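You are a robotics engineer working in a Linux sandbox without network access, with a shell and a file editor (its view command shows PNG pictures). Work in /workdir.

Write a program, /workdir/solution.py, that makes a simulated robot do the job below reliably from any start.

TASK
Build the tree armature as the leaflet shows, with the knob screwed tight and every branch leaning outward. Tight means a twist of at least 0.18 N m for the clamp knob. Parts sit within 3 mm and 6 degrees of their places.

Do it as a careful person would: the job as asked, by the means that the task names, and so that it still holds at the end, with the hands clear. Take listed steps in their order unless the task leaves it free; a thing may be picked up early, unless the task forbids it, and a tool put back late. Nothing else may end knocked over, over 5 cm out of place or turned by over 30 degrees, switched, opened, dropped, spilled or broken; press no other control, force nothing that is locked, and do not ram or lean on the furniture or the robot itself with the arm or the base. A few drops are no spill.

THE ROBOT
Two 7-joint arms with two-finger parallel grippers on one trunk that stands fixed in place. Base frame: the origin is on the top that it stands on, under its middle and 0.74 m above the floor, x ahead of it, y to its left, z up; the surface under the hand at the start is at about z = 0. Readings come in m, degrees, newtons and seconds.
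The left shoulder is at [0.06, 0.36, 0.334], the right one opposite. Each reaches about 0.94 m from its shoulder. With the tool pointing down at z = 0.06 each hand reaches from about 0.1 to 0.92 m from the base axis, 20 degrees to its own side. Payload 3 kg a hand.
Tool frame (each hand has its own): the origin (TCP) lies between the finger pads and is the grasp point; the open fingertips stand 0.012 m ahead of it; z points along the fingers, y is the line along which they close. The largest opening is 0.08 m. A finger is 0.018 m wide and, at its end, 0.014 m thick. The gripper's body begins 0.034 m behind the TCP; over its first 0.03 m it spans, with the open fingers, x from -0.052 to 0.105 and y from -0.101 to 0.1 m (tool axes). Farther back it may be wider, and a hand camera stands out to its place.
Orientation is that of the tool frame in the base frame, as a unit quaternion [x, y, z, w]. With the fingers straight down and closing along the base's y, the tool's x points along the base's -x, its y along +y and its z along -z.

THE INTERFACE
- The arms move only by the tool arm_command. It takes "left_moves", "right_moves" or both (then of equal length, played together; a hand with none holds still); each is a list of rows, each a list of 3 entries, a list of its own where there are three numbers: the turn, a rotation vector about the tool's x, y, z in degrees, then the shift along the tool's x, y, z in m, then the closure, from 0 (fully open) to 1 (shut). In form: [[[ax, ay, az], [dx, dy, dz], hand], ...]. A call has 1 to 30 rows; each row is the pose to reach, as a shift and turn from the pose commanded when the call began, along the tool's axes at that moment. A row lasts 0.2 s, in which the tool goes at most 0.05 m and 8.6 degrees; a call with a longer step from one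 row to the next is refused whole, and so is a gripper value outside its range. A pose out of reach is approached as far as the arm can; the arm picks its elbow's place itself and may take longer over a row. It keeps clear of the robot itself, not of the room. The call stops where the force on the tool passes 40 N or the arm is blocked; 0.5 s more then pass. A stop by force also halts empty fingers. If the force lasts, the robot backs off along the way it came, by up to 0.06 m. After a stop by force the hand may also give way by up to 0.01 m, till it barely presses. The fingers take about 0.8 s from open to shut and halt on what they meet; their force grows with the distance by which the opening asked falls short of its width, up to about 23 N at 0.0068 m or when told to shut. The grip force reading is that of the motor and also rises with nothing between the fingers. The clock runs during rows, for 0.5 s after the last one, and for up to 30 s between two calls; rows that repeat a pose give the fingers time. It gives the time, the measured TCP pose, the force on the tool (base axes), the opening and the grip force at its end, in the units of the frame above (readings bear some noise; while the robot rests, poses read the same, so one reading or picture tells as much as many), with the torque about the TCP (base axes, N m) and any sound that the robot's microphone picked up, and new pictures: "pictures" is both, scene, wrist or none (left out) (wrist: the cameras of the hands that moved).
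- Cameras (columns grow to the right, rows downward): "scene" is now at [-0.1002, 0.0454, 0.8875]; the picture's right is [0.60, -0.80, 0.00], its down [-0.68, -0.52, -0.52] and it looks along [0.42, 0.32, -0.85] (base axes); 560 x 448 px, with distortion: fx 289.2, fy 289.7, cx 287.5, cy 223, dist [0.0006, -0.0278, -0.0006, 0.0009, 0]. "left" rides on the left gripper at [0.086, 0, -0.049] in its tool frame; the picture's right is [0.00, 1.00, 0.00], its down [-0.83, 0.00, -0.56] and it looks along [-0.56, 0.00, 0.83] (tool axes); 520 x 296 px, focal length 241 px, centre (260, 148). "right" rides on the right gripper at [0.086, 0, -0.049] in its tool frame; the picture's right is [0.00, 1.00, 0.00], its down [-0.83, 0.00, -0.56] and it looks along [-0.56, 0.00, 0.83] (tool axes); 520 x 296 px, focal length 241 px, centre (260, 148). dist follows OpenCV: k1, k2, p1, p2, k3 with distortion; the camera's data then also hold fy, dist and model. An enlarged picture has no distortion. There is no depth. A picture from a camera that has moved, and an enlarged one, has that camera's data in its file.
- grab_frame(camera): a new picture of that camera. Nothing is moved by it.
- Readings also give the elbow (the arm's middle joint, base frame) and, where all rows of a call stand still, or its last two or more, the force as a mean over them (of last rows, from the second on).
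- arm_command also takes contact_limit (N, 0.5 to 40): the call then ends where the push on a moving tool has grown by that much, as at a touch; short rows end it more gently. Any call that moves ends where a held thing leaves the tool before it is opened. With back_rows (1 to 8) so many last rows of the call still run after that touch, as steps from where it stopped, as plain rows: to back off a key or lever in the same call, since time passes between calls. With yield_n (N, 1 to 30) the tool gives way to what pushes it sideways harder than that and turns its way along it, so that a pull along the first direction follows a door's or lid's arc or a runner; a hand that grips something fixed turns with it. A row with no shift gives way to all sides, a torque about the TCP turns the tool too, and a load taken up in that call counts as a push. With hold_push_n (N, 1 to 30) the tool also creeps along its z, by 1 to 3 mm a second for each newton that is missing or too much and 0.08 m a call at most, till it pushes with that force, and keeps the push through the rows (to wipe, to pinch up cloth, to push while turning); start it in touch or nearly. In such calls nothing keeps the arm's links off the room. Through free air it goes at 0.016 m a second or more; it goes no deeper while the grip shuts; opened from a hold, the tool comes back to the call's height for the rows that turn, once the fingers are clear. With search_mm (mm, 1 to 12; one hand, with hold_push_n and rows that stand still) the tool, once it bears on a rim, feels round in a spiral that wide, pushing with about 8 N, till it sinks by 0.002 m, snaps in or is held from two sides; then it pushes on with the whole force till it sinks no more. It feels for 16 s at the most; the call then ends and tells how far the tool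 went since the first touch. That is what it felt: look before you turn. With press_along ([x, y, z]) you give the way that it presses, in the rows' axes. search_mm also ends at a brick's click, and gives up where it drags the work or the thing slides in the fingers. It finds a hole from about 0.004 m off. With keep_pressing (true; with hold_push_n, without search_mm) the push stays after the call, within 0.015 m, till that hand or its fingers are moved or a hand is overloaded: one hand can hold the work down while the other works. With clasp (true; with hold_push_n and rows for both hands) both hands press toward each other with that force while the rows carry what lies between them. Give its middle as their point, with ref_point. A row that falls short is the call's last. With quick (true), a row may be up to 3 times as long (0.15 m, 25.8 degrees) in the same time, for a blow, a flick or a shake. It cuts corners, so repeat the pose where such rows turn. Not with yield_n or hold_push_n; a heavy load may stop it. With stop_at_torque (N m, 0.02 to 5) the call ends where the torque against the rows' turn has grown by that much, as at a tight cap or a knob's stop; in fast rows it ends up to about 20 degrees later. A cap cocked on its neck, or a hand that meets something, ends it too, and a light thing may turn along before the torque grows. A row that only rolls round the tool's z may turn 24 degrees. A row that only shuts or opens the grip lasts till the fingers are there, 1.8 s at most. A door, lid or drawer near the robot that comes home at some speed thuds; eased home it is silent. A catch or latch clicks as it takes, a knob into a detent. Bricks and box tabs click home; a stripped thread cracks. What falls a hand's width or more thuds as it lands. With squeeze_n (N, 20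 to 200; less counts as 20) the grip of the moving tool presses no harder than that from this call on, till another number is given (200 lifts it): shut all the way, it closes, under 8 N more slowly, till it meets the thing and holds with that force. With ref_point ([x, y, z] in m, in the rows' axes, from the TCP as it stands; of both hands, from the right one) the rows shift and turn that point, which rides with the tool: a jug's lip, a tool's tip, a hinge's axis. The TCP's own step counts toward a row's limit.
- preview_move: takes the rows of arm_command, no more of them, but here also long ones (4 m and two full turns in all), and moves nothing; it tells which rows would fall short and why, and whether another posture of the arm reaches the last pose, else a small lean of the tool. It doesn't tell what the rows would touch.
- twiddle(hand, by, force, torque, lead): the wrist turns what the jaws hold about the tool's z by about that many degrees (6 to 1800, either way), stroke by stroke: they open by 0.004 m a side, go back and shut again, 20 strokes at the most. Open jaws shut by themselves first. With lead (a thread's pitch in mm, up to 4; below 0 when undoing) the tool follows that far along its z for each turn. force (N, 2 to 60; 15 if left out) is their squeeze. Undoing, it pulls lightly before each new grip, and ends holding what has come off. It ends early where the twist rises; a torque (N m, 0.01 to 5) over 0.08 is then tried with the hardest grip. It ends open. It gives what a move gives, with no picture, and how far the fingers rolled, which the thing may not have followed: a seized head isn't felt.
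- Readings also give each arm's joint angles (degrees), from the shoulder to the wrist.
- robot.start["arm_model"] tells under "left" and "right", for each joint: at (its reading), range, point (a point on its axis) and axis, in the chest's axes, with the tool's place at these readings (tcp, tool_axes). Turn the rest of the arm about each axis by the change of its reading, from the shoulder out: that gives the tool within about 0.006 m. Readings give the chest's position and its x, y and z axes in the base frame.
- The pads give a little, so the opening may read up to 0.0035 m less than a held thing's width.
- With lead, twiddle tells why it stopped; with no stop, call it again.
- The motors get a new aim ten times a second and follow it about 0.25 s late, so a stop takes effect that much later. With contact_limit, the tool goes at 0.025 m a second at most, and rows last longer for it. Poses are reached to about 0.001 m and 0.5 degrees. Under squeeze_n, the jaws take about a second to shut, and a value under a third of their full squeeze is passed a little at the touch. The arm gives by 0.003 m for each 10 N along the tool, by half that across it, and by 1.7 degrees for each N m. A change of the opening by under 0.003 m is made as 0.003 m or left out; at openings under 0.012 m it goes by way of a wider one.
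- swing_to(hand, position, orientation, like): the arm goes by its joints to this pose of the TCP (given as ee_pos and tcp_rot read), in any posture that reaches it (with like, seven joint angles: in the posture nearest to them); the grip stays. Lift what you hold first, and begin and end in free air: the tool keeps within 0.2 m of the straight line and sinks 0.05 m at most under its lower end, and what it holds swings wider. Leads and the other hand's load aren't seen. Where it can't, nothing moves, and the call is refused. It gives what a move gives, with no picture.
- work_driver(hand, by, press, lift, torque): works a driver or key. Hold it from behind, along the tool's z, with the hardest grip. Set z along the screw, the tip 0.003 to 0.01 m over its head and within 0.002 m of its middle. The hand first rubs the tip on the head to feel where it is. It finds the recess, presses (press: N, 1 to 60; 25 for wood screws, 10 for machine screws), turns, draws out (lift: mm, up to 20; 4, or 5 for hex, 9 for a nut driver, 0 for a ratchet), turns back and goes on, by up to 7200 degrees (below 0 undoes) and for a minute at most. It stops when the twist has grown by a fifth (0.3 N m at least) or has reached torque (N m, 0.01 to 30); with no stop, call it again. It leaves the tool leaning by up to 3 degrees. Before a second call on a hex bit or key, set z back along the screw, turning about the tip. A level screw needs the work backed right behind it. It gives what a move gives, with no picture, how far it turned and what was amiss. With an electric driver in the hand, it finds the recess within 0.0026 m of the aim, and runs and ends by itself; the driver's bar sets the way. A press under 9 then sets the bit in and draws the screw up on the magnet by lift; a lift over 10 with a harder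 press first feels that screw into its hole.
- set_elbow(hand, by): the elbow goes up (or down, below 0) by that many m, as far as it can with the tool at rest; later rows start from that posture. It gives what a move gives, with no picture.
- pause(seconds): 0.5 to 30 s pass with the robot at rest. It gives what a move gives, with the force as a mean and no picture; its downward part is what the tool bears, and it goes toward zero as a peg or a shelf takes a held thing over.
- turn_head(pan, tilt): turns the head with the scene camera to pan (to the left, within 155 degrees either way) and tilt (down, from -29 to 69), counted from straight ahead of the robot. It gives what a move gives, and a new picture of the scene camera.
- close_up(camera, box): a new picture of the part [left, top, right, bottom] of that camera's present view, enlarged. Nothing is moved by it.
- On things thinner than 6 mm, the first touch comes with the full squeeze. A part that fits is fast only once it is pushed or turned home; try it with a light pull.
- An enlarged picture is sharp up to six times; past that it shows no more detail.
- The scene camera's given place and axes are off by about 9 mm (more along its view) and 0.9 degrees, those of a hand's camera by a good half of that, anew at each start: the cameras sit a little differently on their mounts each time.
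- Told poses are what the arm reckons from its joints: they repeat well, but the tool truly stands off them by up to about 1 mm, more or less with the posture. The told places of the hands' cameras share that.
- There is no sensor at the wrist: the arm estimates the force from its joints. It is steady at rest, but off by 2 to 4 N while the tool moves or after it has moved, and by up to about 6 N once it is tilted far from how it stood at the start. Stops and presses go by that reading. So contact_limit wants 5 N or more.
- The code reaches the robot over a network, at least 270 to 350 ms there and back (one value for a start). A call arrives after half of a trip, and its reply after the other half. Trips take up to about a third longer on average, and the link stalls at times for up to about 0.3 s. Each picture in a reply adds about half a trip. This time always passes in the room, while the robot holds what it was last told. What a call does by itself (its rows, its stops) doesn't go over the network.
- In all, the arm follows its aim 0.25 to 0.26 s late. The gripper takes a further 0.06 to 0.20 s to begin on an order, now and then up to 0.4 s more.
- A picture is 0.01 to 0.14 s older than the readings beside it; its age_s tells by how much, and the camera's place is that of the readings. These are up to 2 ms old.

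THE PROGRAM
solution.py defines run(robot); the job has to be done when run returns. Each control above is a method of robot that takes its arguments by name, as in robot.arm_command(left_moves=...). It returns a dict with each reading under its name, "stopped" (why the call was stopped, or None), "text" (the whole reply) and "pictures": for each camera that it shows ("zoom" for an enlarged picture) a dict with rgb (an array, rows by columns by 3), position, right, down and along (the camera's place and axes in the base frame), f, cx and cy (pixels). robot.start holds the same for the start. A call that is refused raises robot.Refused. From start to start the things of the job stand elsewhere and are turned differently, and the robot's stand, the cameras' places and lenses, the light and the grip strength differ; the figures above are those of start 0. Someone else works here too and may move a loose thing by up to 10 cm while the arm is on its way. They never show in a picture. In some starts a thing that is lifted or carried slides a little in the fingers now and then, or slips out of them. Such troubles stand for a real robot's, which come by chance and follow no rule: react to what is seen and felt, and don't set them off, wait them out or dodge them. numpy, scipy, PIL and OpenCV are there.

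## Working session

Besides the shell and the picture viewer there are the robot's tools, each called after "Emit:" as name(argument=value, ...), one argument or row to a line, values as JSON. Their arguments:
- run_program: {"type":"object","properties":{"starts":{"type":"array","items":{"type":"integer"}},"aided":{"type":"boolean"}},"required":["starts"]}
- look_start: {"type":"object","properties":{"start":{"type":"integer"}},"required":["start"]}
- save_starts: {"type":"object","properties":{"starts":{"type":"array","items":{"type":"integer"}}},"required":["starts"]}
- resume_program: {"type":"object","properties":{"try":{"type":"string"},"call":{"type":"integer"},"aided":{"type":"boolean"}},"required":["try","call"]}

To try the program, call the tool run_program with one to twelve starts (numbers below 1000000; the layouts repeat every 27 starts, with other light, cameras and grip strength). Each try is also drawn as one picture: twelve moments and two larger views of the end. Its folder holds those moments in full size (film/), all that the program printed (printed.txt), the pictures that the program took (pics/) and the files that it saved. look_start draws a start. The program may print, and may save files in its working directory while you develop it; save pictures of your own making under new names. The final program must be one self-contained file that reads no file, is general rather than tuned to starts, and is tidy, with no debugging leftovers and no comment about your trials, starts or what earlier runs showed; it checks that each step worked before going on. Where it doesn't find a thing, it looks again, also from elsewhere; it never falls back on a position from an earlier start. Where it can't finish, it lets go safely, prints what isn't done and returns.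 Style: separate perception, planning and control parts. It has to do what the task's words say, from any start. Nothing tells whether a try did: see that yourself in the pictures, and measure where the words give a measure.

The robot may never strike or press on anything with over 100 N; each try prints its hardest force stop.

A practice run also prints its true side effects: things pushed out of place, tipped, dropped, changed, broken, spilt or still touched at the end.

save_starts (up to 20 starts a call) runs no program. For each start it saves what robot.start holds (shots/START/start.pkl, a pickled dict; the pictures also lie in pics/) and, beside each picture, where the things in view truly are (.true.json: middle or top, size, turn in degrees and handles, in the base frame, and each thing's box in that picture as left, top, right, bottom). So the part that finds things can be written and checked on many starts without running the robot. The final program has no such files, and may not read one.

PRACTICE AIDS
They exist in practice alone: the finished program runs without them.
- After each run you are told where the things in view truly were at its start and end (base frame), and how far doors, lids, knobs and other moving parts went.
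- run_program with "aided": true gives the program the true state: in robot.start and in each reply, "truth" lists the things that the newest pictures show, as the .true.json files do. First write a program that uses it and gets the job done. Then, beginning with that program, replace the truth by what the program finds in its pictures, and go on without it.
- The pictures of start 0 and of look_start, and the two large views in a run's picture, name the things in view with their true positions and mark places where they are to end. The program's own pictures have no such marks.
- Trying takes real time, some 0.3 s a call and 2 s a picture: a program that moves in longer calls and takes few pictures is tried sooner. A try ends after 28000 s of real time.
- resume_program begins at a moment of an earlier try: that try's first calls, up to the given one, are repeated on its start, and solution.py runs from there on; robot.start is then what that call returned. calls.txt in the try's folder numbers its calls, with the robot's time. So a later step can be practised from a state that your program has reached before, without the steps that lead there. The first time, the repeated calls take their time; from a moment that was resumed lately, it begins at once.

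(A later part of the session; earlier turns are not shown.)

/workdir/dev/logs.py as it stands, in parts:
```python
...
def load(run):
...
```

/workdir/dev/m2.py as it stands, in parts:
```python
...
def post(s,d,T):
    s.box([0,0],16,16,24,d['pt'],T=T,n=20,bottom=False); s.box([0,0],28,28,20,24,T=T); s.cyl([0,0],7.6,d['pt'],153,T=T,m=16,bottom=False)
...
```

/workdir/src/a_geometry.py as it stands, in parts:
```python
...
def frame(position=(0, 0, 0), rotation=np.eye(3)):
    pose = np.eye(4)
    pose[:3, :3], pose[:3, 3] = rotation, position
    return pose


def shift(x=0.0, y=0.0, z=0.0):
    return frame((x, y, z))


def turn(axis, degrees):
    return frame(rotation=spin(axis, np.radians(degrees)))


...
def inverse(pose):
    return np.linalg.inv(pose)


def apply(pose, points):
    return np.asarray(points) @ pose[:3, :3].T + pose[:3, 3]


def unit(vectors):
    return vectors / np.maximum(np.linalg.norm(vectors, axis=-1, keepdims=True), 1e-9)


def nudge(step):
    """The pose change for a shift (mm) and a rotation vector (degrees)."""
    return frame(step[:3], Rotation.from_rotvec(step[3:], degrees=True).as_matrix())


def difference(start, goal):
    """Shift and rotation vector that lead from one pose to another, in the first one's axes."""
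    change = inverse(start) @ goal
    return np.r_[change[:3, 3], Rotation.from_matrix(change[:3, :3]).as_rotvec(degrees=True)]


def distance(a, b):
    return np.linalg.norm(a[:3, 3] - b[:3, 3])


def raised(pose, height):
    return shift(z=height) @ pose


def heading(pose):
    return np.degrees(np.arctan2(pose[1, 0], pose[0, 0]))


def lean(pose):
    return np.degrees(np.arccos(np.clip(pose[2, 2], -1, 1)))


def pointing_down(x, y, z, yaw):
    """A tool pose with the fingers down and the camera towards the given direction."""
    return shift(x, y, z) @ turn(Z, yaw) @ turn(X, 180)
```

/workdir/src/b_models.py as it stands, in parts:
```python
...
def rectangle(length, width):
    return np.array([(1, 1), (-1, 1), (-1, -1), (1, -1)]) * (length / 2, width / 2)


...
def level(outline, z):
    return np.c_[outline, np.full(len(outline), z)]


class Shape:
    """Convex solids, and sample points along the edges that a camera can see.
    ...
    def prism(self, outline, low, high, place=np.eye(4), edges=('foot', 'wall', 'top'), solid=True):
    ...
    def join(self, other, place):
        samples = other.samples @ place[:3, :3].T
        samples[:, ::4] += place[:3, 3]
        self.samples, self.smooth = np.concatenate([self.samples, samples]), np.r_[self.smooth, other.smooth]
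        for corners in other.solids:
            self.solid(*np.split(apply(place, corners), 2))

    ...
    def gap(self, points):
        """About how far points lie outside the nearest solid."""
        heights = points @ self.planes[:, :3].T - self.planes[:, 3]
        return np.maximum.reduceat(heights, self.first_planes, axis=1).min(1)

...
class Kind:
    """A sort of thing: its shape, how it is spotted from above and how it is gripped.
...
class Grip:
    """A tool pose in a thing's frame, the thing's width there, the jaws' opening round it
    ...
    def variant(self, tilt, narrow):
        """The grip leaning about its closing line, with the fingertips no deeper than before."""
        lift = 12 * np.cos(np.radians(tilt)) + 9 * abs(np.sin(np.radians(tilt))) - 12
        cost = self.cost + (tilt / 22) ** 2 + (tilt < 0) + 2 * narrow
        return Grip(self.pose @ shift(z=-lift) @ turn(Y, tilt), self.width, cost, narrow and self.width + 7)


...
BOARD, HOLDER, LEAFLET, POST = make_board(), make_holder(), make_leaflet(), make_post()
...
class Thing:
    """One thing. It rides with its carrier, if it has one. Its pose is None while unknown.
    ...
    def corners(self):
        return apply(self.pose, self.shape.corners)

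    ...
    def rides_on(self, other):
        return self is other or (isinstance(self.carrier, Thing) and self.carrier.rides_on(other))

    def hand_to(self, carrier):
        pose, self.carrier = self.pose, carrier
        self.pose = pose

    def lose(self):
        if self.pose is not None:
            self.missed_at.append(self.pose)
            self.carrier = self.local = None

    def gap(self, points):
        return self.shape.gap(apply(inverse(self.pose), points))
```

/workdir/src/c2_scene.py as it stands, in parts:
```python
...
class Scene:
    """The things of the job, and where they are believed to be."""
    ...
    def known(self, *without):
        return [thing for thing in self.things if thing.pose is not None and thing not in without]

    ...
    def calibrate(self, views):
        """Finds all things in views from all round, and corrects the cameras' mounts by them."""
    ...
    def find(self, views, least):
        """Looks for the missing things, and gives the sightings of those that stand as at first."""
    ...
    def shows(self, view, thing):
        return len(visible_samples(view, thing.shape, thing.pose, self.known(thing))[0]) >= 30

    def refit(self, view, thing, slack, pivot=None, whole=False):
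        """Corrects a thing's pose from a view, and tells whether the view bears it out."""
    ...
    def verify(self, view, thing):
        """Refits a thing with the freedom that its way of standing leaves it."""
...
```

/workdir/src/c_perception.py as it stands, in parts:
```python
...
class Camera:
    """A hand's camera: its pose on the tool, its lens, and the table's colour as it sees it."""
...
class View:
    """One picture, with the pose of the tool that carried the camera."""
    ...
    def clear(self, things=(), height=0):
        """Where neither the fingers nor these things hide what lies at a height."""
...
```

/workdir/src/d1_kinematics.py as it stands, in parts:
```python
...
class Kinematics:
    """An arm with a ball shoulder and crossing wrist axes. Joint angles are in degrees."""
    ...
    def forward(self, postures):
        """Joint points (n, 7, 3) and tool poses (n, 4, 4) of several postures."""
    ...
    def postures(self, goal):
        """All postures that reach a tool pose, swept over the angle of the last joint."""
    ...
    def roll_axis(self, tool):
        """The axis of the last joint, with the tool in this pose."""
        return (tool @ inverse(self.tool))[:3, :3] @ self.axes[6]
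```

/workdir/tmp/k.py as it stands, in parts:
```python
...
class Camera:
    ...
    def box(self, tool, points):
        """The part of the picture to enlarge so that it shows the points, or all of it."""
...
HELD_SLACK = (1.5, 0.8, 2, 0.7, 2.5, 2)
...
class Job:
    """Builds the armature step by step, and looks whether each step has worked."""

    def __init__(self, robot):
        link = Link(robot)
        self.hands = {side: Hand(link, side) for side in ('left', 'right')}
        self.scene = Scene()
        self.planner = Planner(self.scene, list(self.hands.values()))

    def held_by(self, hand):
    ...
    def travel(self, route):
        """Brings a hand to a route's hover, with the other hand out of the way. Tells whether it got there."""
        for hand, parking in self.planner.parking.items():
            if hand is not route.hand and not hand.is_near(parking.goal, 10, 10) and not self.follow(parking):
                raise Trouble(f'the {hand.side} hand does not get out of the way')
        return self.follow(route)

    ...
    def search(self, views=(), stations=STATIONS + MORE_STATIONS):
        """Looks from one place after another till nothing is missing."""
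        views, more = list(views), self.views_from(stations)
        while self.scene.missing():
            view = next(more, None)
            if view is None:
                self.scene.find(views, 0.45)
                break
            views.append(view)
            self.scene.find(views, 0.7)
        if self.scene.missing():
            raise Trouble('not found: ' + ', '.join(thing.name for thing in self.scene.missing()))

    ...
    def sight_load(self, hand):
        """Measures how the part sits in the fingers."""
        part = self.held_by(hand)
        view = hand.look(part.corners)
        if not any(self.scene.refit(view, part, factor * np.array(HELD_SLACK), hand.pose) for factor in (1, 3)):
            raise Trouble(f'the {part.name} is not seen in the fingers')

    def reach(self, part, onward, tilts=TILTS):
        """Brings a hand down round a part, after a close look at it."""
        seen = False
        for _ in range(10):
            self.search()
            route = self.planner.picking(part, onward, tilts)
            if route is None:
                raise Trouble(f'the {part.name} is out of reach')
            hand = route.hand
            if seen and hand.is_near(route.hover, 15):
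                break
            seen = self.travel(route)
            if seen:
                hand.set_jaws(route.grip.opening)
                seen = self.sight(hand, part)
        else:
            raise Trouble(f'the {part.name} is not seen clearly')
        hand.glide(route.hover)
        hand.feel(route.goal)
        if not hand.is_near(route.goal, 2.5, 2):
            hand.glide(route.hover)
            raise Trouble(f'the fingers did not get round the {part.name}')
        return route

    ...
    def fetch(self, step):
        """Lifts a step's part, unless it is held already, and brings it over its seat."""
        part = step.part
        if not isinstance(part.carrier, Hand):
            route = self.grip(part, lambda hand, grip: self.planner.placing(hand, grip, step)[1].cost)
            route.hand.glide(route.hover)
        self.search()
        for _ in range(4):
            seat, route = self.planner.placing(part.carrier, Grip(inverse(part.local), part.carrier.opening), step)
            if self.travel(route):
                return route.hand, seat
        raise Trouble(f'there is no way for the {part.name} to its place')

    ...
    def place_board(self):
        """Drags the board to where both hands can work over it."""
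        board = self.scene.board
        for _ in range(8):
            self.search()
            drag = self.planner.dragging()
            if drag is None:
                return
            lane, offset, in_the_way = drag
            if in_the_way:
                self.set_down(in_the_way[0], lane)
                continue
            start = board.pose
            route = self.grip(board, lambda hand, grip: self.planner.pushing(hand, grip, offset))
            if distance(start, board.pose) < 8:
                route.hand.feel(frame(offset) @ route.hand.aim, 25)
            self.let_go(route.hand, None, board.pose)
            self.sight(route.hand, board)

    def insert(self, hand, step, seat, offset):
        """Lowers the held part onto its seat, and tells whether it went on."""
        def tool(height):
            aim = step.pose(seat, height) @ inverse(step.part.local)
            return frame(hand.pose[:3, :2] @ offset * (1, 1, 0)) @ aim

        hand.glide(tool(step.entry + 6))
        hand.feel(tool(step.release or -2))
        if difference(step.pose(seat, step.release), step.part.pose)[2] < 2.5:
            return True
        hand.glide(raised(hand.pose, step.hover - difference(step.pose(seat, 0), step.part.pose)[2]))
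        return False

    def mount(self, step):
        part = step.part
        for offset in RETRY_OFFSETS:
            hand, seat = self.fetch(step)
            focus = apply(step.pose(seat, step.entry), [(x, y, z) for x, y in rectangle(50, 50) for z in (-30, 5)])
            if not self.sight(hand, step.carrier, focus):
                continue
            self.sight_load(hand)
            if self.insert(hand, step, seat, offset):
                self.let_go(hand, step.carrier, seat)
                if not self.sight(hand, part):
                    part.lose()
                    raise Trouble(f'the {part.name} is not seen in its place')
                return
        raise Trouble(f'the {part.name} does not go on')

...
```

```bash
cd /workdir && cat > src/d2_planner.py <<'EOF'


TILTS = (0, 15, -15, 30, -30, 45, 60)
HOVER = 80
TRAVEL_HEIGHT = 305
LINK_RADIUS = 75
TABLE = Thing('table', Kind(Shape()), None, np.eye(4))
HEAD_POLE = np.array([(0, 0, z, 70) for z in range(0, 900, 80)])
HAND_BODY = np.array([*((x, y, -45, 11) for x in (-11, 11) for y in range(-90, 91, 12)),
                      *((0, y, z, 25) for y in range(-78, 79, 26) for z in (-65, -90)),
                      (87, 0, -49, 19), (55, 0, -75, 12), (-37, 0, -63, 16), (-37, 0, -80, 16),
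                      (0, 0, -135, 50), (0, 0, -200, 55)])
FINGER = ((4, 8), (10, 8), (4, 0), (10, 0), (11, -8), (4, -12), (15, -16), (19, -24), (6, -24), (22, -30))


def placed(pose, balls):
    return np.c_[apply(pose, balls[:, :3]), balls[:, 3]]


def hand_balls(tool, opening):
    """Balls (centre and radius) that fill a gripper with its fingers, camera and wrist."""
    fingers = [(x, side * (opening / 2 + out), z, 4) for side in (1, -1) for out, z in FINGER for x in (-5, 5)]
    return placed(tool, np.vstack([fingers, HAND_BODY]))


def link_balls(kinematics, postures):
    """Balls along the upper arm and the forearm, for each posture."""
    joints = kinematics.forward(postures)[0]
    spans = [(0, 3, 0.5), (0, 3, 1), (3, 4, 0.25), (3, 4, 0.5), (3, 4, 0.75), (3, 4, 1)]
    centres = np.stack([joints[:, a] + (joints[:, b] - joints[:, a]) * share for a, b, share in spans], 1)
    return np.dstack([centres, np.full(centres.shape[:2], LINK_RADIUS)])


def base_balls(kinematics):
    x, y, z = kinematics.shoulder
    return np.array([(x, y, 50, 95), (x, y, 130, 78), (x, y, 220, 85), (x, y, z, 130)])


def ball_gaps(balls, others):
    """How far each ball is from the nearest of the other balls."""
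    return (np.linalg.norm(balls[:, None, :3] - others[:, :3], axis=2) - others[:, 3]).min(1) - balls[:, 3]


def thing_gaps(balls, things):
    """How far each ball is from the nearest of the things."""
    gaps = np.full(len(balls), np.inf)
    for thing in things:
        near = np.linalg.norm(balls[:, :3] - thing.middle, axis=1) < thing.shape.radius + balls[:, 3] + 30
        if near.any():
            gaps[near] = np.minimum(gaps[near], thing.gap(balls[near, :3]))
    return gaps - balls[:, 3]


def lowest(balls):
    return (balls[:, 2] - balls[:, 3]).min()


def crowding(gap, wanted):
    return np.where(gap > 0, 4 * np.maximum(1 - gap / wanted, 0) ** 2, np.inf)


def table_grid(xs, ys):
    return level(np.array(list(itertools.product(xs, ys))), 0.0)


def outline_of(points):
    return cv2.convexHull(np.array(points, np.float32)[:, :2].round(1))[:, 0].astype(float)


def footprint(thing):
    """Points along a thing's outline, just above the table."""
    hull = outline_of(thing.corners)
    sides = [np.linspace(a, b, int(np.linalg.norm(b - a) / 12) + 2) for a, b in zip(hull, np.roll(hull, 1, 0))]
    return level(np.vstack(sides), 8)


def turned(seat, step, span=360):
    return [turn(Z, angle) @ seat for angle in range(0, span, step)]


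class Step:
    """A part's way onto its carrier.

    `seats` are its possible final poses in the carrier's frame. It can first touch at
    `entry` above the seat, is sighted from `view` above that and let go at `release`.
    """

    def __init__(self, part, carrier, seats, entry, view, release=0):
        self.part, self.carrier, self.seats = part, carrier, seats
        self.entry, self.hover, self.release = entry, entry + view, release

    def pose(self, seat, height):
        return self.carrier.pose @ raised(seat, height)

    def is_done(self):
        """Whether the part sits in a seat. Its turn counts only where the square fit leaves a choice."""
        errors = (inverse(self.pose(seat, 0)) @ self.part.pose for seat in self.seats)
        return any(np.linalg.norm(error[:3, 3]) < 3 and lean(error) < 6
                   and (self.part.kind.symmetry <= 90 or abs(heading(error)) < 20) for error in errors)

    def landings(self):
        """Where the part may end if it slips over its place: in a seat, or caught on the post's shoulder."""
        seats = self.seats[:4]
        if self.carrier.kind is POST:
            seats += turned(shift(z=141), 15, self.part.kind.symmetry)
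        return [self.carrier.pose @ seat for seat in seats]


def assembly_steps(scene):
    """The leaflet's steps in their order. Each is worked out once the one before it is done."""
    def onto_post(part, height, seats=None):
        release = max(0, 127 - height - part.kind.grips[0].pose[2, 3])
        return Step(part, scene.post, seats or turned(shift(z=height), 90), 153 - height, 50, release)

    yield Step(scene.post, scene.board, turned(shift(z=25), 90), 20, 30)
    for ring, height in zip(scene.rings, (24, 40, 56)):
        yield onto_post(ring, height)
    yield onto_post(scene.lower_hub, 72)
    yield onto_post(scene.spacer, 92)
    crosswise = [seat for seat in turned(shift(z=122), 90) if abs((scene.post.pose @ seat)[1, 0]) > 0.7]
    yield onto_post(scene.upper_hub, 122, crosswise)
    yield Step(scene.knob, scene.post, turned(shift(z=149.4), 30), 3.6, 40)
    for branches, hub, radius in ((scene.long_branches, scene.lower_hub, 43),
                                  (scene.short_branches, scene.upper_hub, 26)):
        for branch, angle in zip(branches, (0, 180, 90, 270)):
            yield Step(branch, hub, [turn(Z, angle) @ shift(radius, 0, 3)], 17, 30)


class Route:
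    """A hand's way down to a goal: from a lookout at the travelling height by way of a hover."""

    def __init__(self, hand, goal=None, hover=None):
        self.hand, self.goal, self.hover = hand, goal, hover
        self.cost, self.lookout, self.posture, self.grip = np.inf, None, None, None


class Planner:
    """Chooses hands, grips and postures that are within reach and clear of everything."""

    def __init__(self, scene, hands):
        self.scene, self.hands, self.failed, self.fence = scene, hands, [], (-np.inf, np.inf)
        self.parking, self.surroundings = {}, {hand: HEAD_POLE for hand in hands}
        for hand in hands:
            x, y, _ = hand.kinematics.shoulder
            self.parking[hand] = self.station(hand, pointing_down(x + 290, y + (280 if y > 0 else 30), 340, 180))
        for hand, other in itertools.permutations(hands):
            parked = self.parking[other]
            self.surroundings[hand] = np.vstack([HEAD_POLE, base_balls(other.kinematics), hand_balls(parked.goal, 80),
                                                 link_balls(other.kinematics, parked.posture)[0]])

    def fence_in(self):
        """Notes the strip of table that the job's things take up; beside it stand other things."""
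        across = np.concatenate([thing.corners[:, 1] for thing in self.scene.known()])
        self.fence = across.min() - 40, across.max() + 40

    def aloof(self, position):
        """The position moved out to a distance from the shoulders that leaves the arms room."""
        for hand in self.hands:
            outward = (position - hand.kinematics.shoulder) * (1, 1, 0)
            position = position + unit(outward) * max(0, 320 - np.linalg.norm(outward))
        return position

    def lookout(self, hand, pose, posture, hang):
        """The pose from which a hand travels: high up, with the wrist turned away from its limits."""
        arm, hang = hand.kinematics, max(hang, pose[2, 3] - lowest(hand_balls(pose, 80)))
        position = self.aloof(np.r_[pose[:2, 3], max(pose[2, 3], TRAVEL_HEIGHT + hang)])
        easing = np.clip(posture[6], arm.low[6] + 60, arm.high[6] - 60) - posture[6]
        return frame(position) @ turn(Z, easing * arm.roll_axis(pose)[2]) @ frame(rotation=pose[:3, :3])

    def stance(self, hand, pose, opening, things, before=None):
        """The cost of a tool pose, and the best posture for it that is akin to the one before."""
        arm, robot, balls = hand.kinematics, self.surroundings[hand], hand_balls(pose, opening)
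        cost = 2.5 * crowding(ball_gaps(balls, np.vstack([robot, base_balls(arm)])).min(), 30)
        cost += crowding(thing_gaps(balls, things).min(), 10)
        if np.isinf(cost) or lowest(balls) < 1 or not len(postures := arm.postures(pose)):
            return np.inf, None
        across = balls[balls[:, 2] < 150, 1]
        cost += (np.abs(across - np.clip(across, *self.fence)).max(initial=0) / 40) ** 2
        strain = arm.strain(postures) + (0 if before is None else (((postures - before) / 150) ** 2).sum(1))
        order = strain.argsort()[:30]
        links = link_balls(arm, postures[order]).reshape(-1, 4)
        gaps = np.minimum(ball_gaps(links, robot), thing_gaps(links, things)).reshape(len(order), -1).min(1)
        strain = strain[order] + crowding(gaps, 40)
        return cost + strain.min() / 2, postures[order[strain.argmin()]]

    def route(self, hand, goal, hover, opening, part=None, hang=0):
        """Rates the way to a tool pose and picks the posture to begin it with."""
        route, things = Route(hand, goal, hover), self.scene.known(part)
        total = sum(10 for failed in self.failed if failed.hand is hand
                    and np.abs(difference(failed.goal, goal)).max() < 10)

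        def way():
            yield from (goal, hover)
            route.lookout = self.lookout(hand, hover, route.posture, hang)
            yield from (hover @ nudge(difference(hover, route.lookout) / 2), route.lookout)

        for pose in way():
            cost, route.posture = self.stance(hand, pose, opening, things, route.posture)
            total += cost
            if np.isinf(total):
                break
        route.cost = float(total)
        return route

    def station(self, hand, pose):
        return self.route(hand, pose, pose, 80, hand.load)

    def reluctance(self, hand):
        """The price of using a hand that is parked or loaded."""
        return 2 * hand.is_near(self.parking[hand].goal) + 8 * (hand.load is not None)

    def overlooking(self, point, yaw):
        """The best route to a pose from which a camera looks down on a point from one side."""
        pose = pointing_down(*point[:2], TRAVEL_HEIGHT + 15, yaw) @ shift(x=50) @ turn(Y, 15)
        pose[:3, 3] = self.aloof(np.minimum(pose[:3, 3], (520, np.inf, np.inf)))
        routes = [self.station(hand, pose) for hand in self.hands]
        return min(routes, key=lambda route: route.cost + self.reluctance(route.hand))

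    def placing(self, hand, grip, step):
        """The best seat for a part that is held by this grip, and the route to it."""
        routes = [self.route(hand, step.pose(seat, step.release) @ grip.pose, step.pose(seat, step.hover) @ grip.pose,
                             grip.opening, step.part, grip.pose[2, 3]) for seat in step.seats]
        return min(zip(step.seats, routes), key=lambda pair: pair[1].cost, default=(None, Route(hand)))

    def picking(self, part, onward, tilts=TILTS):
        """The best route to a grip on a part, or None; `onward` rates what a hand then has to do."""
        grips = [grip.variant(tilt, narrow) for grip in part.kind.grips for tilt in tilts for narrow in (False, True)]
        best, least = None, np.inf
        for grip, hand in itertools.product(sorted(grips, key=lambda grip: grip.cost), self.hands):
            goal = part.pose @ grip.pose
            hover = raised(goal, HOVER)
            cost = grip.cost + (0 if hand.is_near(hover) else 1.5)
            if cost > least or lean(goal) < 115 or thing_gaps(placed(goal, HAND_BODY), [part]).min() < 0:
                continue
            route = self.route(hand, goal, hover, grip.opening, part)
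            route.grip, cost = grip, cost + route.cost
            if cost < least:
                cost += onward(hand, grip)
            if cost < least:
                best, least = route, cost
        return best

    def carrying(self, step):
        """Rates a hand and a grip by how well they bring a step's part to its seat."""
        return lambda hand, grip: self.placing(hand, grip, step)[1].cost

    def dragging(self):
        """How to drag the board to where both arms reach it well: its lane, its shift and the
        parts in the way. None if there is nothing to be gained."""
        board, (left, right) = self.scene.board, (hand.kinematics.shoulder for hand in self.hands)
        outlines = {thing: footprint(thing) for thing in self.scene.known(board) if not thing.carrier}
        shifts = table_grid(range(-260, 261, 10), range(-260, 261, 10))
        cramped = 400 - np.linalg.norm((board.pose[:3, 3] + shifts - left)[:, :2], axis=1)
        stretched = np.linalg.norm((board.pose[:3, 3] + shifts - right)[:, :2], axis=1) - 730
        costs = (np.maximum([cramped, stretched], 0) ** 2).sum(0) / 30 ** 2 + (shifts ** 2).sum(1) / 180 ** 2
        best, least = None, costs[len(costs) // 2] - 2
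        for cost, offset in sorted(zip(costs, shifts), key=lambda pair: pair[0]):
            if cost > least:
                break
            swept = Shape().prism(outline_of([*board.corners, *(board.corners + offset)]), 0, 20, edges=())
            lane, in_the_way = Thing('lane', Kind(swept), None, np.eye(4)), []
            for thing, points in outlines.items():
                if lane.gap(points).min() < min(12, board.gap(points).min() - 0.5):
                    in_the_way.append(thing)
                    cost += 1.3 if thing.kind.grips else np.inf
                else:
                    cost += (max(25 - board.gap(points - offset).min(), 0) / 18) ** 2
            if cost < least:
                best, least = (lane, offset, in_the_way), cost
        return best

    def pushing(self, hand, grip, offset):
        """Rates a grip for dragging the board. Along the pads, the socket would slide."""
        board = self.scene.board
        goal = frame(offset) @ board.pose @ grip.pose
        sliding = (unit(offset) @ goal[:3, 0]) ** 2
        return self.route(hand, goal, raised(goal, HOVER), grip.opening, board).cost + 3 * sliding

    def setting_down(self, part, *keep_clear):
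        """The step that stands a part on a free place among the job's things."""
        spots = table_grid(range(160, 521, 20), range(0, 721, 20))
        room = np.min([thing.gap(spots + 8 * Z) for thing in [*self.scene.known(part), *keep_clear]], axis=0)
        room = np.minimum(room - part.shape.radius, 60)
        for hand in self.hands:
            room = np.minimum(room, np.linalg.norm((spots - hand.kinematics.shoulder)[:, :2], axis=1) / 3 - 50)
        worth, seats = room - np.linalg.norm(spots - part.pose[:3, 3], axis=1) / 30, []
        for _ in range(4):
            best = spots[worth.argmax()]
            if room[worth.argmax()] > 15:
                seats += [frame(best) @ seat for seat in turned(turn(Z, heading(part.pose)), 90)]
            worth[np.linalg.norm(spots - best, axis=1) < 120] = -np.inf
        return Step(part, TABLE, seats, 0, HOVER)

    def clearing(self, part):
        """For a part with no usable grip: the step that moves it or a loose neighbour to a free place."""
        loose = [thing for thing in self.scene.small_parts if thing.carrier is None]
        for thing in sorted(loose, key=lambda thing: distance(thing.pose, part.pose)):
            if distance(thing.pose, part.pose) < 160:
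                step = self.setting_down(thing, part)
                if self.picking(thing, self.carrying(step)):
                    return step
        return None
EOF
cat > src/e_control.py <<'EOF'


# ------------------------------------------------------------------- control

class Trouble(Exception):
    """Something didn't go as planned."""


class Link:
    """The connection to the robot, with its latest readings. A refusal is told like a stop."""

    REFUSED = 'the call was refused'

    def __init__(self, robot):
        self.robot, self.reading = robot, robot.start

    def call(self, control, **arguments):
        try:
            reply = getattr(self.robot, control)(**arguments)
        except self.robot.Refused:
            reply = dict(self.robot.pause(seconds=0.5), stopped=self.REFUSED)
        if 'left_ee_pos' in reply:
            self.reading = reply
        return reply


class Hand:
    """One arm with its gripper and camera. `aim` is the pose that it was last told to reach."""

    def __init__(self, link, side):
        self.link, self.side = link, side
        self.kinematics = Kinematics(link.reading, side)
        self.camera = Camera(link.reading['pictures'][side], self.pose)
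        self.aim, self.asked_opening = self.pose, 80
        self.load, self.load_width = None, 0

    @property
    def pose(self):
        position, rotation = (self.link.reading[self.side + name] for name in ('_ee_pos', '_tcp_rot'))
        return frame(1000 * np.array(position), Rotation.from_quat(rotation).as_matrix())

    @property
    def opening(self):
        return 1000 * self.link.reading[self.side + '_grip_width']

    @property
    def posture(self):
        return np.array(self.link.reading[self.side + '_joint angles'])

    @property
    def hang(self):
        """How far the load hangs below the fingers."""
        return self.pose[2, 3] - self.load.corners[:, 2].min() if self.load else 0

    def is_near(self, pose, reach=60, angle=35):
        away = difference(self.pose, pose)
        return np.linalg.norm(away[:3]) < reach and np.linalg.norm(away[3:]) < angle

    def order(self, control, goal, **arguments):
        """Calls a control that is to end at a goal, and gives the reason if it was stopped."""
        stopped = self.link.call(control, **arguments).get('stopped')
        self.aim = goal if not stopped and self.is_near(goal, 3.5, 2) else self.pose
        if self.load and self.opening < self.load_width - 4:
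            part, self.load = self.load, None
            part.lose()
            raise Trouble(f'the {part.name} has slipped out of the {self.side} hand')
        return stopped

    def rows(self, path):
        steps = [difference(self.aim, pose) for pose in path]
        rows = [[step[3:].tolist(), (step[:3] / 1000).tolist(), 1 - self.asked_opening / 80] for step in steps]
        return {self.side + '_moves': rows}

    def can_follow(self, path):
        return 'fall short' not in self.link.call('preview_move', **self.rows(path))['text']

    def play(self, path, **options):
        return self.order('arm_command', path[-1], **self.rows(path), **options)

    def line(self, goal, stride):
        move = difference(self.aim, goal)
        count = int(max(np.linalg.norm(move[:3]) / stride, np.linalg.norm(move[3:]) / 7)) + 1
        return [self.aim @ nudge(move * share) for share in np.linspace(0, 1, min(count, 28) + 1)[1:]]

    def glide(self, goal, reach=5, angle=3):
        """Goes straight through free air, and comes to rest near the goal."""
        stopped = self.play(self.line(goal, 35) + [goal] * 2)
        if stopped or not self.is_near(goal, reach, angle):
            raise Trouble(f'the {self.side} hand did not get through: {stopped or "out of reach"}')

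    def feel(self, goal, force=8):
        """Goes slowly, till it is there or meets something."""
        return self.play(self.line(goal, 5) + [goal], contact_limit=force)

    def swing(self, goal, posture):
        """Goes by the joints, and tells whether it could. With the elbow up, the tool keeps its height."""
        if abs(self.posture[2]) > 30:
            self.order('set_elbow', self.aim, hand=self.side, by=0.3)
        stopped = self.order('swing_to', goal, hand=self.side, position=(goal[:3, 3] / 1000).tolist(),
                             orientation=Rotation.from_matrix(goal[:3, :3]).as_quat().tolist(), like=posture.tolist())
        if stopped not in (None, Link.REFUSED):
            raise Trouble(f'the {self.side} arm did not get through: {stopped}')
        return not stopped

    def set_jaws(self, opening):
        self.asked_opening = float(min(opening, 80))
        self.play([self.aim] * 3)

    def grasp(self, part, width):
        """Shuts the jaws. They hold the part if they have met something of its width."""
        self.set_jaws(0)
        if abs(self.opening + 1 - width) > 3.5:
            raise Trouble(f'the grip missed the {part.name}')
        part.missed_at, part.likely = [], [part.pose]
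        part.hand_to(self)
        self.load, self.load_width = part, self.opening

    def release(self, carrier, seat):
        """Leaves the load in a seat, and draws the fingers back and up."""
        part, self.load = self.load, None
        part.carrier, part.local = carrier, seat
        self.set_jaws(Grip(self.pose, self.opening + 1).opening)
        if lean(self.aim) < 145:
            self.glide(self.aim @ shift(z=-20))
        self.glide(raised(self.aim, HOVER))

    def back_off(self):
        """Frees empty fingers of whatever they have shut on, and rises from among the things."""
        if not self.load and self.asked_opening == 0:
            self.set_jaws(self.opening + 15)
        if self.pose[2, 3] < TRAVEL_HEIGHT - 50:
            self.glide(raised(self.pose, HOVER), HOVER, 30)

    def screw(self, degrees, lead, torque):
        """Turns what is between the jaws clockwise, and tells whether it reached the torque."""
        stopped = self.order('twiddle', self.aim, hand=self.side, by=degrees, lead=lead, torque=torque)
        self.aim, self.asked_opening = self.pose, self.opening
        return 'torque asked' in (stopped or '')

    def look(self, points=None):
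        """Takes a picture without distortion, enlarged round the points if any are given."""
        reply = self.link.call('close_up', camera=self.side, box=self.camera.box(self.pose, points))
        if 'zoom' not in reply.get('pictures', ()):
            raise Trouble(f'the {self.side} camera gave no picture')
        return View(reply['pictures']['zoom'], self.camera, self.pose, self.opening)
EOF
cat > src/f_job.py <<'EOF'


# ----------------------------------------------------------------------- job

STATIONS = [('right', 370, 40, -90), ('right', 370, 40, 180), ('right', 370, 40, 0),
            ('left', 400, 430, 90), ('left', 400, 430, 180), ('left', 400, 430, -90), ('left', 400, 430, 0)]
MORE_STATIONS = [('left', 330, 600, 90), ('left', 330, 600, 0), ('left', 450, 250, 180), ('left', 450, 250, 0),
                 ('right', 300, 100, 0), ('right', 300, -60, 180), ('right', 450, -60, 180)]
SIDES = (0, 180, 90, 270)
TRIES = 7
AIMING_OFFSETS = [(0, 0), (0, 0), (1.2, 0), (-1.2, 0), (0, 1.2), (0, -1.2), (2.4, 0), (-2.4, 0), (0, 2.4), (0, -2.4)]
THREAD_LEAD, KNOB_TORQUE, KNOB_HOME = 1.25, 0.3, 142


class Job:
    """Builds the armature step by step, and looks whether each step has worked."""

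    def __init__(self, robot):
        link = Link(robot)
        self.hands = {side: Hand(link, side) for side in ('left', 'right')}
        self.scene = Scene()
        self.planner = Planner(self.scene, list(self.hands.values()))
        self.done, self.knob_is_tight = [], False

    # Getting about

    def follow(self, route):
        """Brings a hand to a route's hover, and tells whether the arm could do so and go on."""
        hand = route.hand
        if np.isinf(route.cost):
            return False
        self.planner.failed.append(route)
        if not hand.is_near(route.hover):
            hand.glide(self.planner.lookout(hand, hand.pose, hand.posture, hand.hang), 40, 180)
            if not hand.swing(route.lookout, route.posture):
                return False
        if not hand.can_follow([route.hover, route.goal, route.hover, route.lookout]):
            return False
        hand.glide(route.hover)
        self.planner.failed.pop()
        return True

    def travel(self, route):
        """Follows a route with the other hand out of the way."""
        for hand, parking in self.planner.parking.items():
            if hand is not route.hand and not hand.is_near(parking.goal, 10, 10) and not self.follow(parking):
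                raise Trouble(f'the {hand.side} hand does not get out of the way')
        return self.follow(route)

    def attempt(self, action, *arguments):
        """Repeats an action after a trouble, a few times at most."""
        for number in range(1, TRIES + 1):
            try:
                for hand in self.hands.values() if number > 1 else ():
                    hand.back_off()
                return action(*arguments)
            except Trouble as trouble:
                if number == TRIES:
                    raise
                print(f'Trying again: {trouble}')

    # Looking

    def stations(self, places):
        for side, x, y, yaw in places:
            yield self.planner.station(self.hands[side], pointing_down(x, y, 320, yaw))

    def survey(self):
        views = [route.hand.look() for route in self.stations(STATIONS) if self.travel(route)]
        self.scene.calibrate(views)
        self.search(views, MORE_STATIONS)
        self.planner.fence_in()

    def search(self, views=(), places=STATIONS + MORE_STATIONS):
        """Looks round where a thing was missed, then from one place after another, till none is missing."""
        views, missing = list(views), self.scene.missing
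        nearby = (self.planner.overlooking(thing.missed_at[0][:3, 3], yaw)
                  for thing in missing() if thing.missed_at for yaw in SIDES)
        for route in itertools.chain(nearby, self.stations(places)) if missing() else ():
            if self.travel(route):
                views.append(route.hand.look())
                self.scene.find(views, 0.7 if len(views) < 4 else 0.6)
            if not missing():
                return
        self.scene.find(views, 0.45)
        if missing():
            raise Trouble('not found: ' + ', '.join(thing.name for thing in missing()))

    def sight(self, hand, thing, focus=None):
        """Finds a thing exactly, from the one on the table upwards. Tells whether it was seen."""
        scene, root = self.scene, thing.root
        view = hand.look(root.corners)
        if scene.shows(view, root) and not scene.verify(view, root):
            root.lose()
            return False
        if thing is root:
            return True
        view = hand.look(thing.corners if focus is None else focus)
        if thing is not scene.post and thing.rides_on(scene.post):
            scene.verify(view, scene.post)
        return scene.verify(view, thing)

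    def sight_load(self, hand):
        """Measures how the part sits in the fingers."""
        if not self.scene.refit(hand.look(hand.load.corners), hand.load, HELD_SLACK, hand.pose):
            print(f'The {hand.load.name} is not seen clearly in the fingers')

    # Handling parts

    def reach(self, part, onward, tilts=TILTS):
        """Brings a hand down round a part, after a close look at it."""
        seen = False
        for _ in range(8):
            self.search()
            route = self.planner.picking(part, onward, tilts)
            if route is None:
                self.make_room(part)
            elif seen and route.hand.is_near(route.hover, 15):
                break
            seen = route is not None and self.travel(route)
            if seen:
                route.hand.set_jaws(route.grip.opening)
                seen = self.sight(route.hand, part)
                if not seen and part not in self.done_parts():
                    part.lose()
        else:
            raise Trouble(f'the {part.name} is not seen clearly')
        hand = route.hand
        if hand.asked_opening != route.grip.opening:
            hand.set_jaws(route.grip.opening)
        hand.glide(route.hover)
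        hand.feel(route.goal)
        if not hand.is_near(route.goal, 2.5, 2):
            self.planner.failed.append(route)
            raise Trouble(f'the fingers did not get round the {part.name}')
        return route

    def done_parts(self):
        return [step.part for step in self.done]

    def make_room(self, part):
        step = self.planner.clearing(part)
        if step is None:
            raise Trouble(f'the {part.name} is out of reach')
        self.set_down(step)

    def fetch(self, step):
        """Lifts a step's part, unless it is held already, and brings it over a seat."""
        part = step.part
        if part.carrier not in self.hands.values():
            self.empty_hands()
            route = self.reach(part, self.planner.carrying(step))
            route.hand.grasp(part, route.grip.width)
            part.likely += step.landings()
            route.hand.glide(route.hover)
        self.search()
        hand = part.carrier
        for _ in range(4):
            seat, route = self.planner.placing(hand, Grip(inverse(part.local), hand.opening), step)
            if self.travel(route):
                return hand, seat
        raise Trouble(f'there is no way for the {part.name} to its place')

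    def set_down(self, step):
        hand, seat = self.fetch(step)
        hand.glide(step.pose(seat, 35) @ inverse(step.part.local))
        hand.feel(step.pose(seat, -2) @ inverse(step.part.local))
        hand.release(None, seat)

    def empty_hands(self):
        """Puts down what a hand still holds: on a free place, or back where it was taken."""
        for hand in self.hands.values():
            if hand.load is self.scene.board:
                hand.release(None, hand.load.pose)
            elif hand.load in self.scene.small_parts:
                self.set_down(self.planner.setting_down(hand.load))
            elif hand.load:
                self.set_down(Step(hand.load, TABLE, hand.load.likely[:1], 0, HOVER))

    def insert(self, hand, step, seat, offset):
        """Lowers the held part onto its seat, and tells whether it went on."""
        def tool(height):
            return step.pose(seat, height) @ shift(*offset) @ inverse(step.part.local)

        hand.glide(tool(step.entry + 6))
        hand.feel(tool(step.release or -2))
        height = difference(step.pose(seat, 0), step.part.pose)[2]
        if height < step.release + 2.5:
            return True
        hand.glide(raised(hand.pose, step.hover - height))
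        return False

    # The steps

    def place_board(self):
        """Drags the board to where both hands can work over it."""
        board = self.scene.board
        self.empty_hands()
        for _ in range(8):
            self.search()
            drag = self.planner.dragging()
            if drag is None:
                return
            lane, offset, in_the_way = drag
            if in_the_way:
                self.set_down(self.planner.setting_down(in_the_way[0], lane))
                continue
            start = board.pose
            route = self.reach(board, lambda hand, grip: self.planner.pushing(hand, grip, offset))
            hand = route.hand
            hand.grasp(board, route.grip.width)
            if distance(start, board.pose) < 8:
                hand.feel(frame(offset) @ hand.aim, 25)
            hand.release(None, board.pose)
            self.sight(hand, board)

    def mount(self, step):
        """Puts a step's part in its seat, and makes sure that it is there."""
        part = step.part
        for offset in AIMING_OFFSETS:
            self.search()
            if part.carrier not in self.hands.values() and step.is_done():
                part.hand_to(step.carrier)
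                return
            hand, seat = self.fetch(step)
            mouth = [(x, y, z) for x, y in rectangle(50, 50) for z in (-30, 5)]
            self.sight(hand, step.carrier, apply(step.pose(seat, step.entry), mouth))
            if step.carrier.pose is not None:
                self.sight_load(hand)
                if self.insert(hand, step, seat, offset):
                    hand.release(step.carrier, seat)
                    if not (self.sight(hand, part) and step.is_done()):
                        part.lose()
        raise Trouble(f'the {part.name} does not go on')

    def tighten(self):
        """Screws the knob down till the twist rises, and looks whether it is home."""
        knob = self.scene.knob
        hand = self.reach(knob, lambda hand, grip: 0, tilts=(0,)).hand
        height = hand.pose[2, 3]
        stiff = any(hand.screw(600, THREAD_LEAD, KNOB_TORQUE) for _ in range(10))
        knob.local = shift(z=max(KNOB_HOME, knob.local[2, 3] + hand.pose[2, 3] - height))
        hand.glide(raised(hand.pose, HOVER))
        self.sight(hand, knob)
        if not stiff or knob.local[2, 3] > KNOB_HOME + 3:
            raise Trouble('the knob is not tight')
        self.knob_is_tight = True

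    def inspect(self):
        """Looks at the branches from all sides, and puts back any that is not in its place."""
        scene = self.scene
        doubtful = [step for step in self.done if step.carrier in (scene.lower_hub, scene.upper_hub)]
        for yaw in SIDES:
            self.search()
            route = self.planner.overlooking(scene.board.middle, yaw)
            if doubtful and self.travel(route):
                view = route.hand.look(np.vstack([step.part.corners for step in doubtful]))
                scene.verify(view, scene.post)
                doubtful = [step for step in doubtful if not (scene.verify(view, step.part) and step.is_done())]
        for step in doubtful:
            self.done.remove(step)
            step.part.lose()
            self.attempt(self.mount, step)
            self.done.append(step)

    def build(self):
        self.attempt(self.survey)
        self.attempt(self.place_board)
        for step in assembly_steps(self.scene):
            self.attempt(self.mount, step)
            self.done.append(step)
            if step.part is self.scene.knob:
                self.attempt(self.tighten)
        self.attempt(self.inspect)

    def withdraw(self):
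        """Lets go of everything, and takes both hands clear."""
        self.empty_hands()
        for hand, parking in self.planner.parking.items():
            hand.back_off()
            self.follow(parking)

    def left_to_do(self):
        scene = self.scene
        parts = [scene.post, *scene.small_parts, *scene.long_branches, *scene.short_branches]
        tasks = [f'fit the {part.name}' for part in parts if part not in self.done_parts()]
        return tasks + ['tighten the knob'] * (not self.knob_is_tight)


def run(robot):
    job = Job(robot)
    for phase in (job.build, lambda: job.attempt(job.withdraw)):
        try:
            phase()
        except Trouble as trouble:
            print(f'Giving up: {trouble}')
    print('Not done: ' + ', '.join(job.left_to_do()) if job.left_to_do() else 'The armature is built.')
EOF
```

```text
(no output)
```

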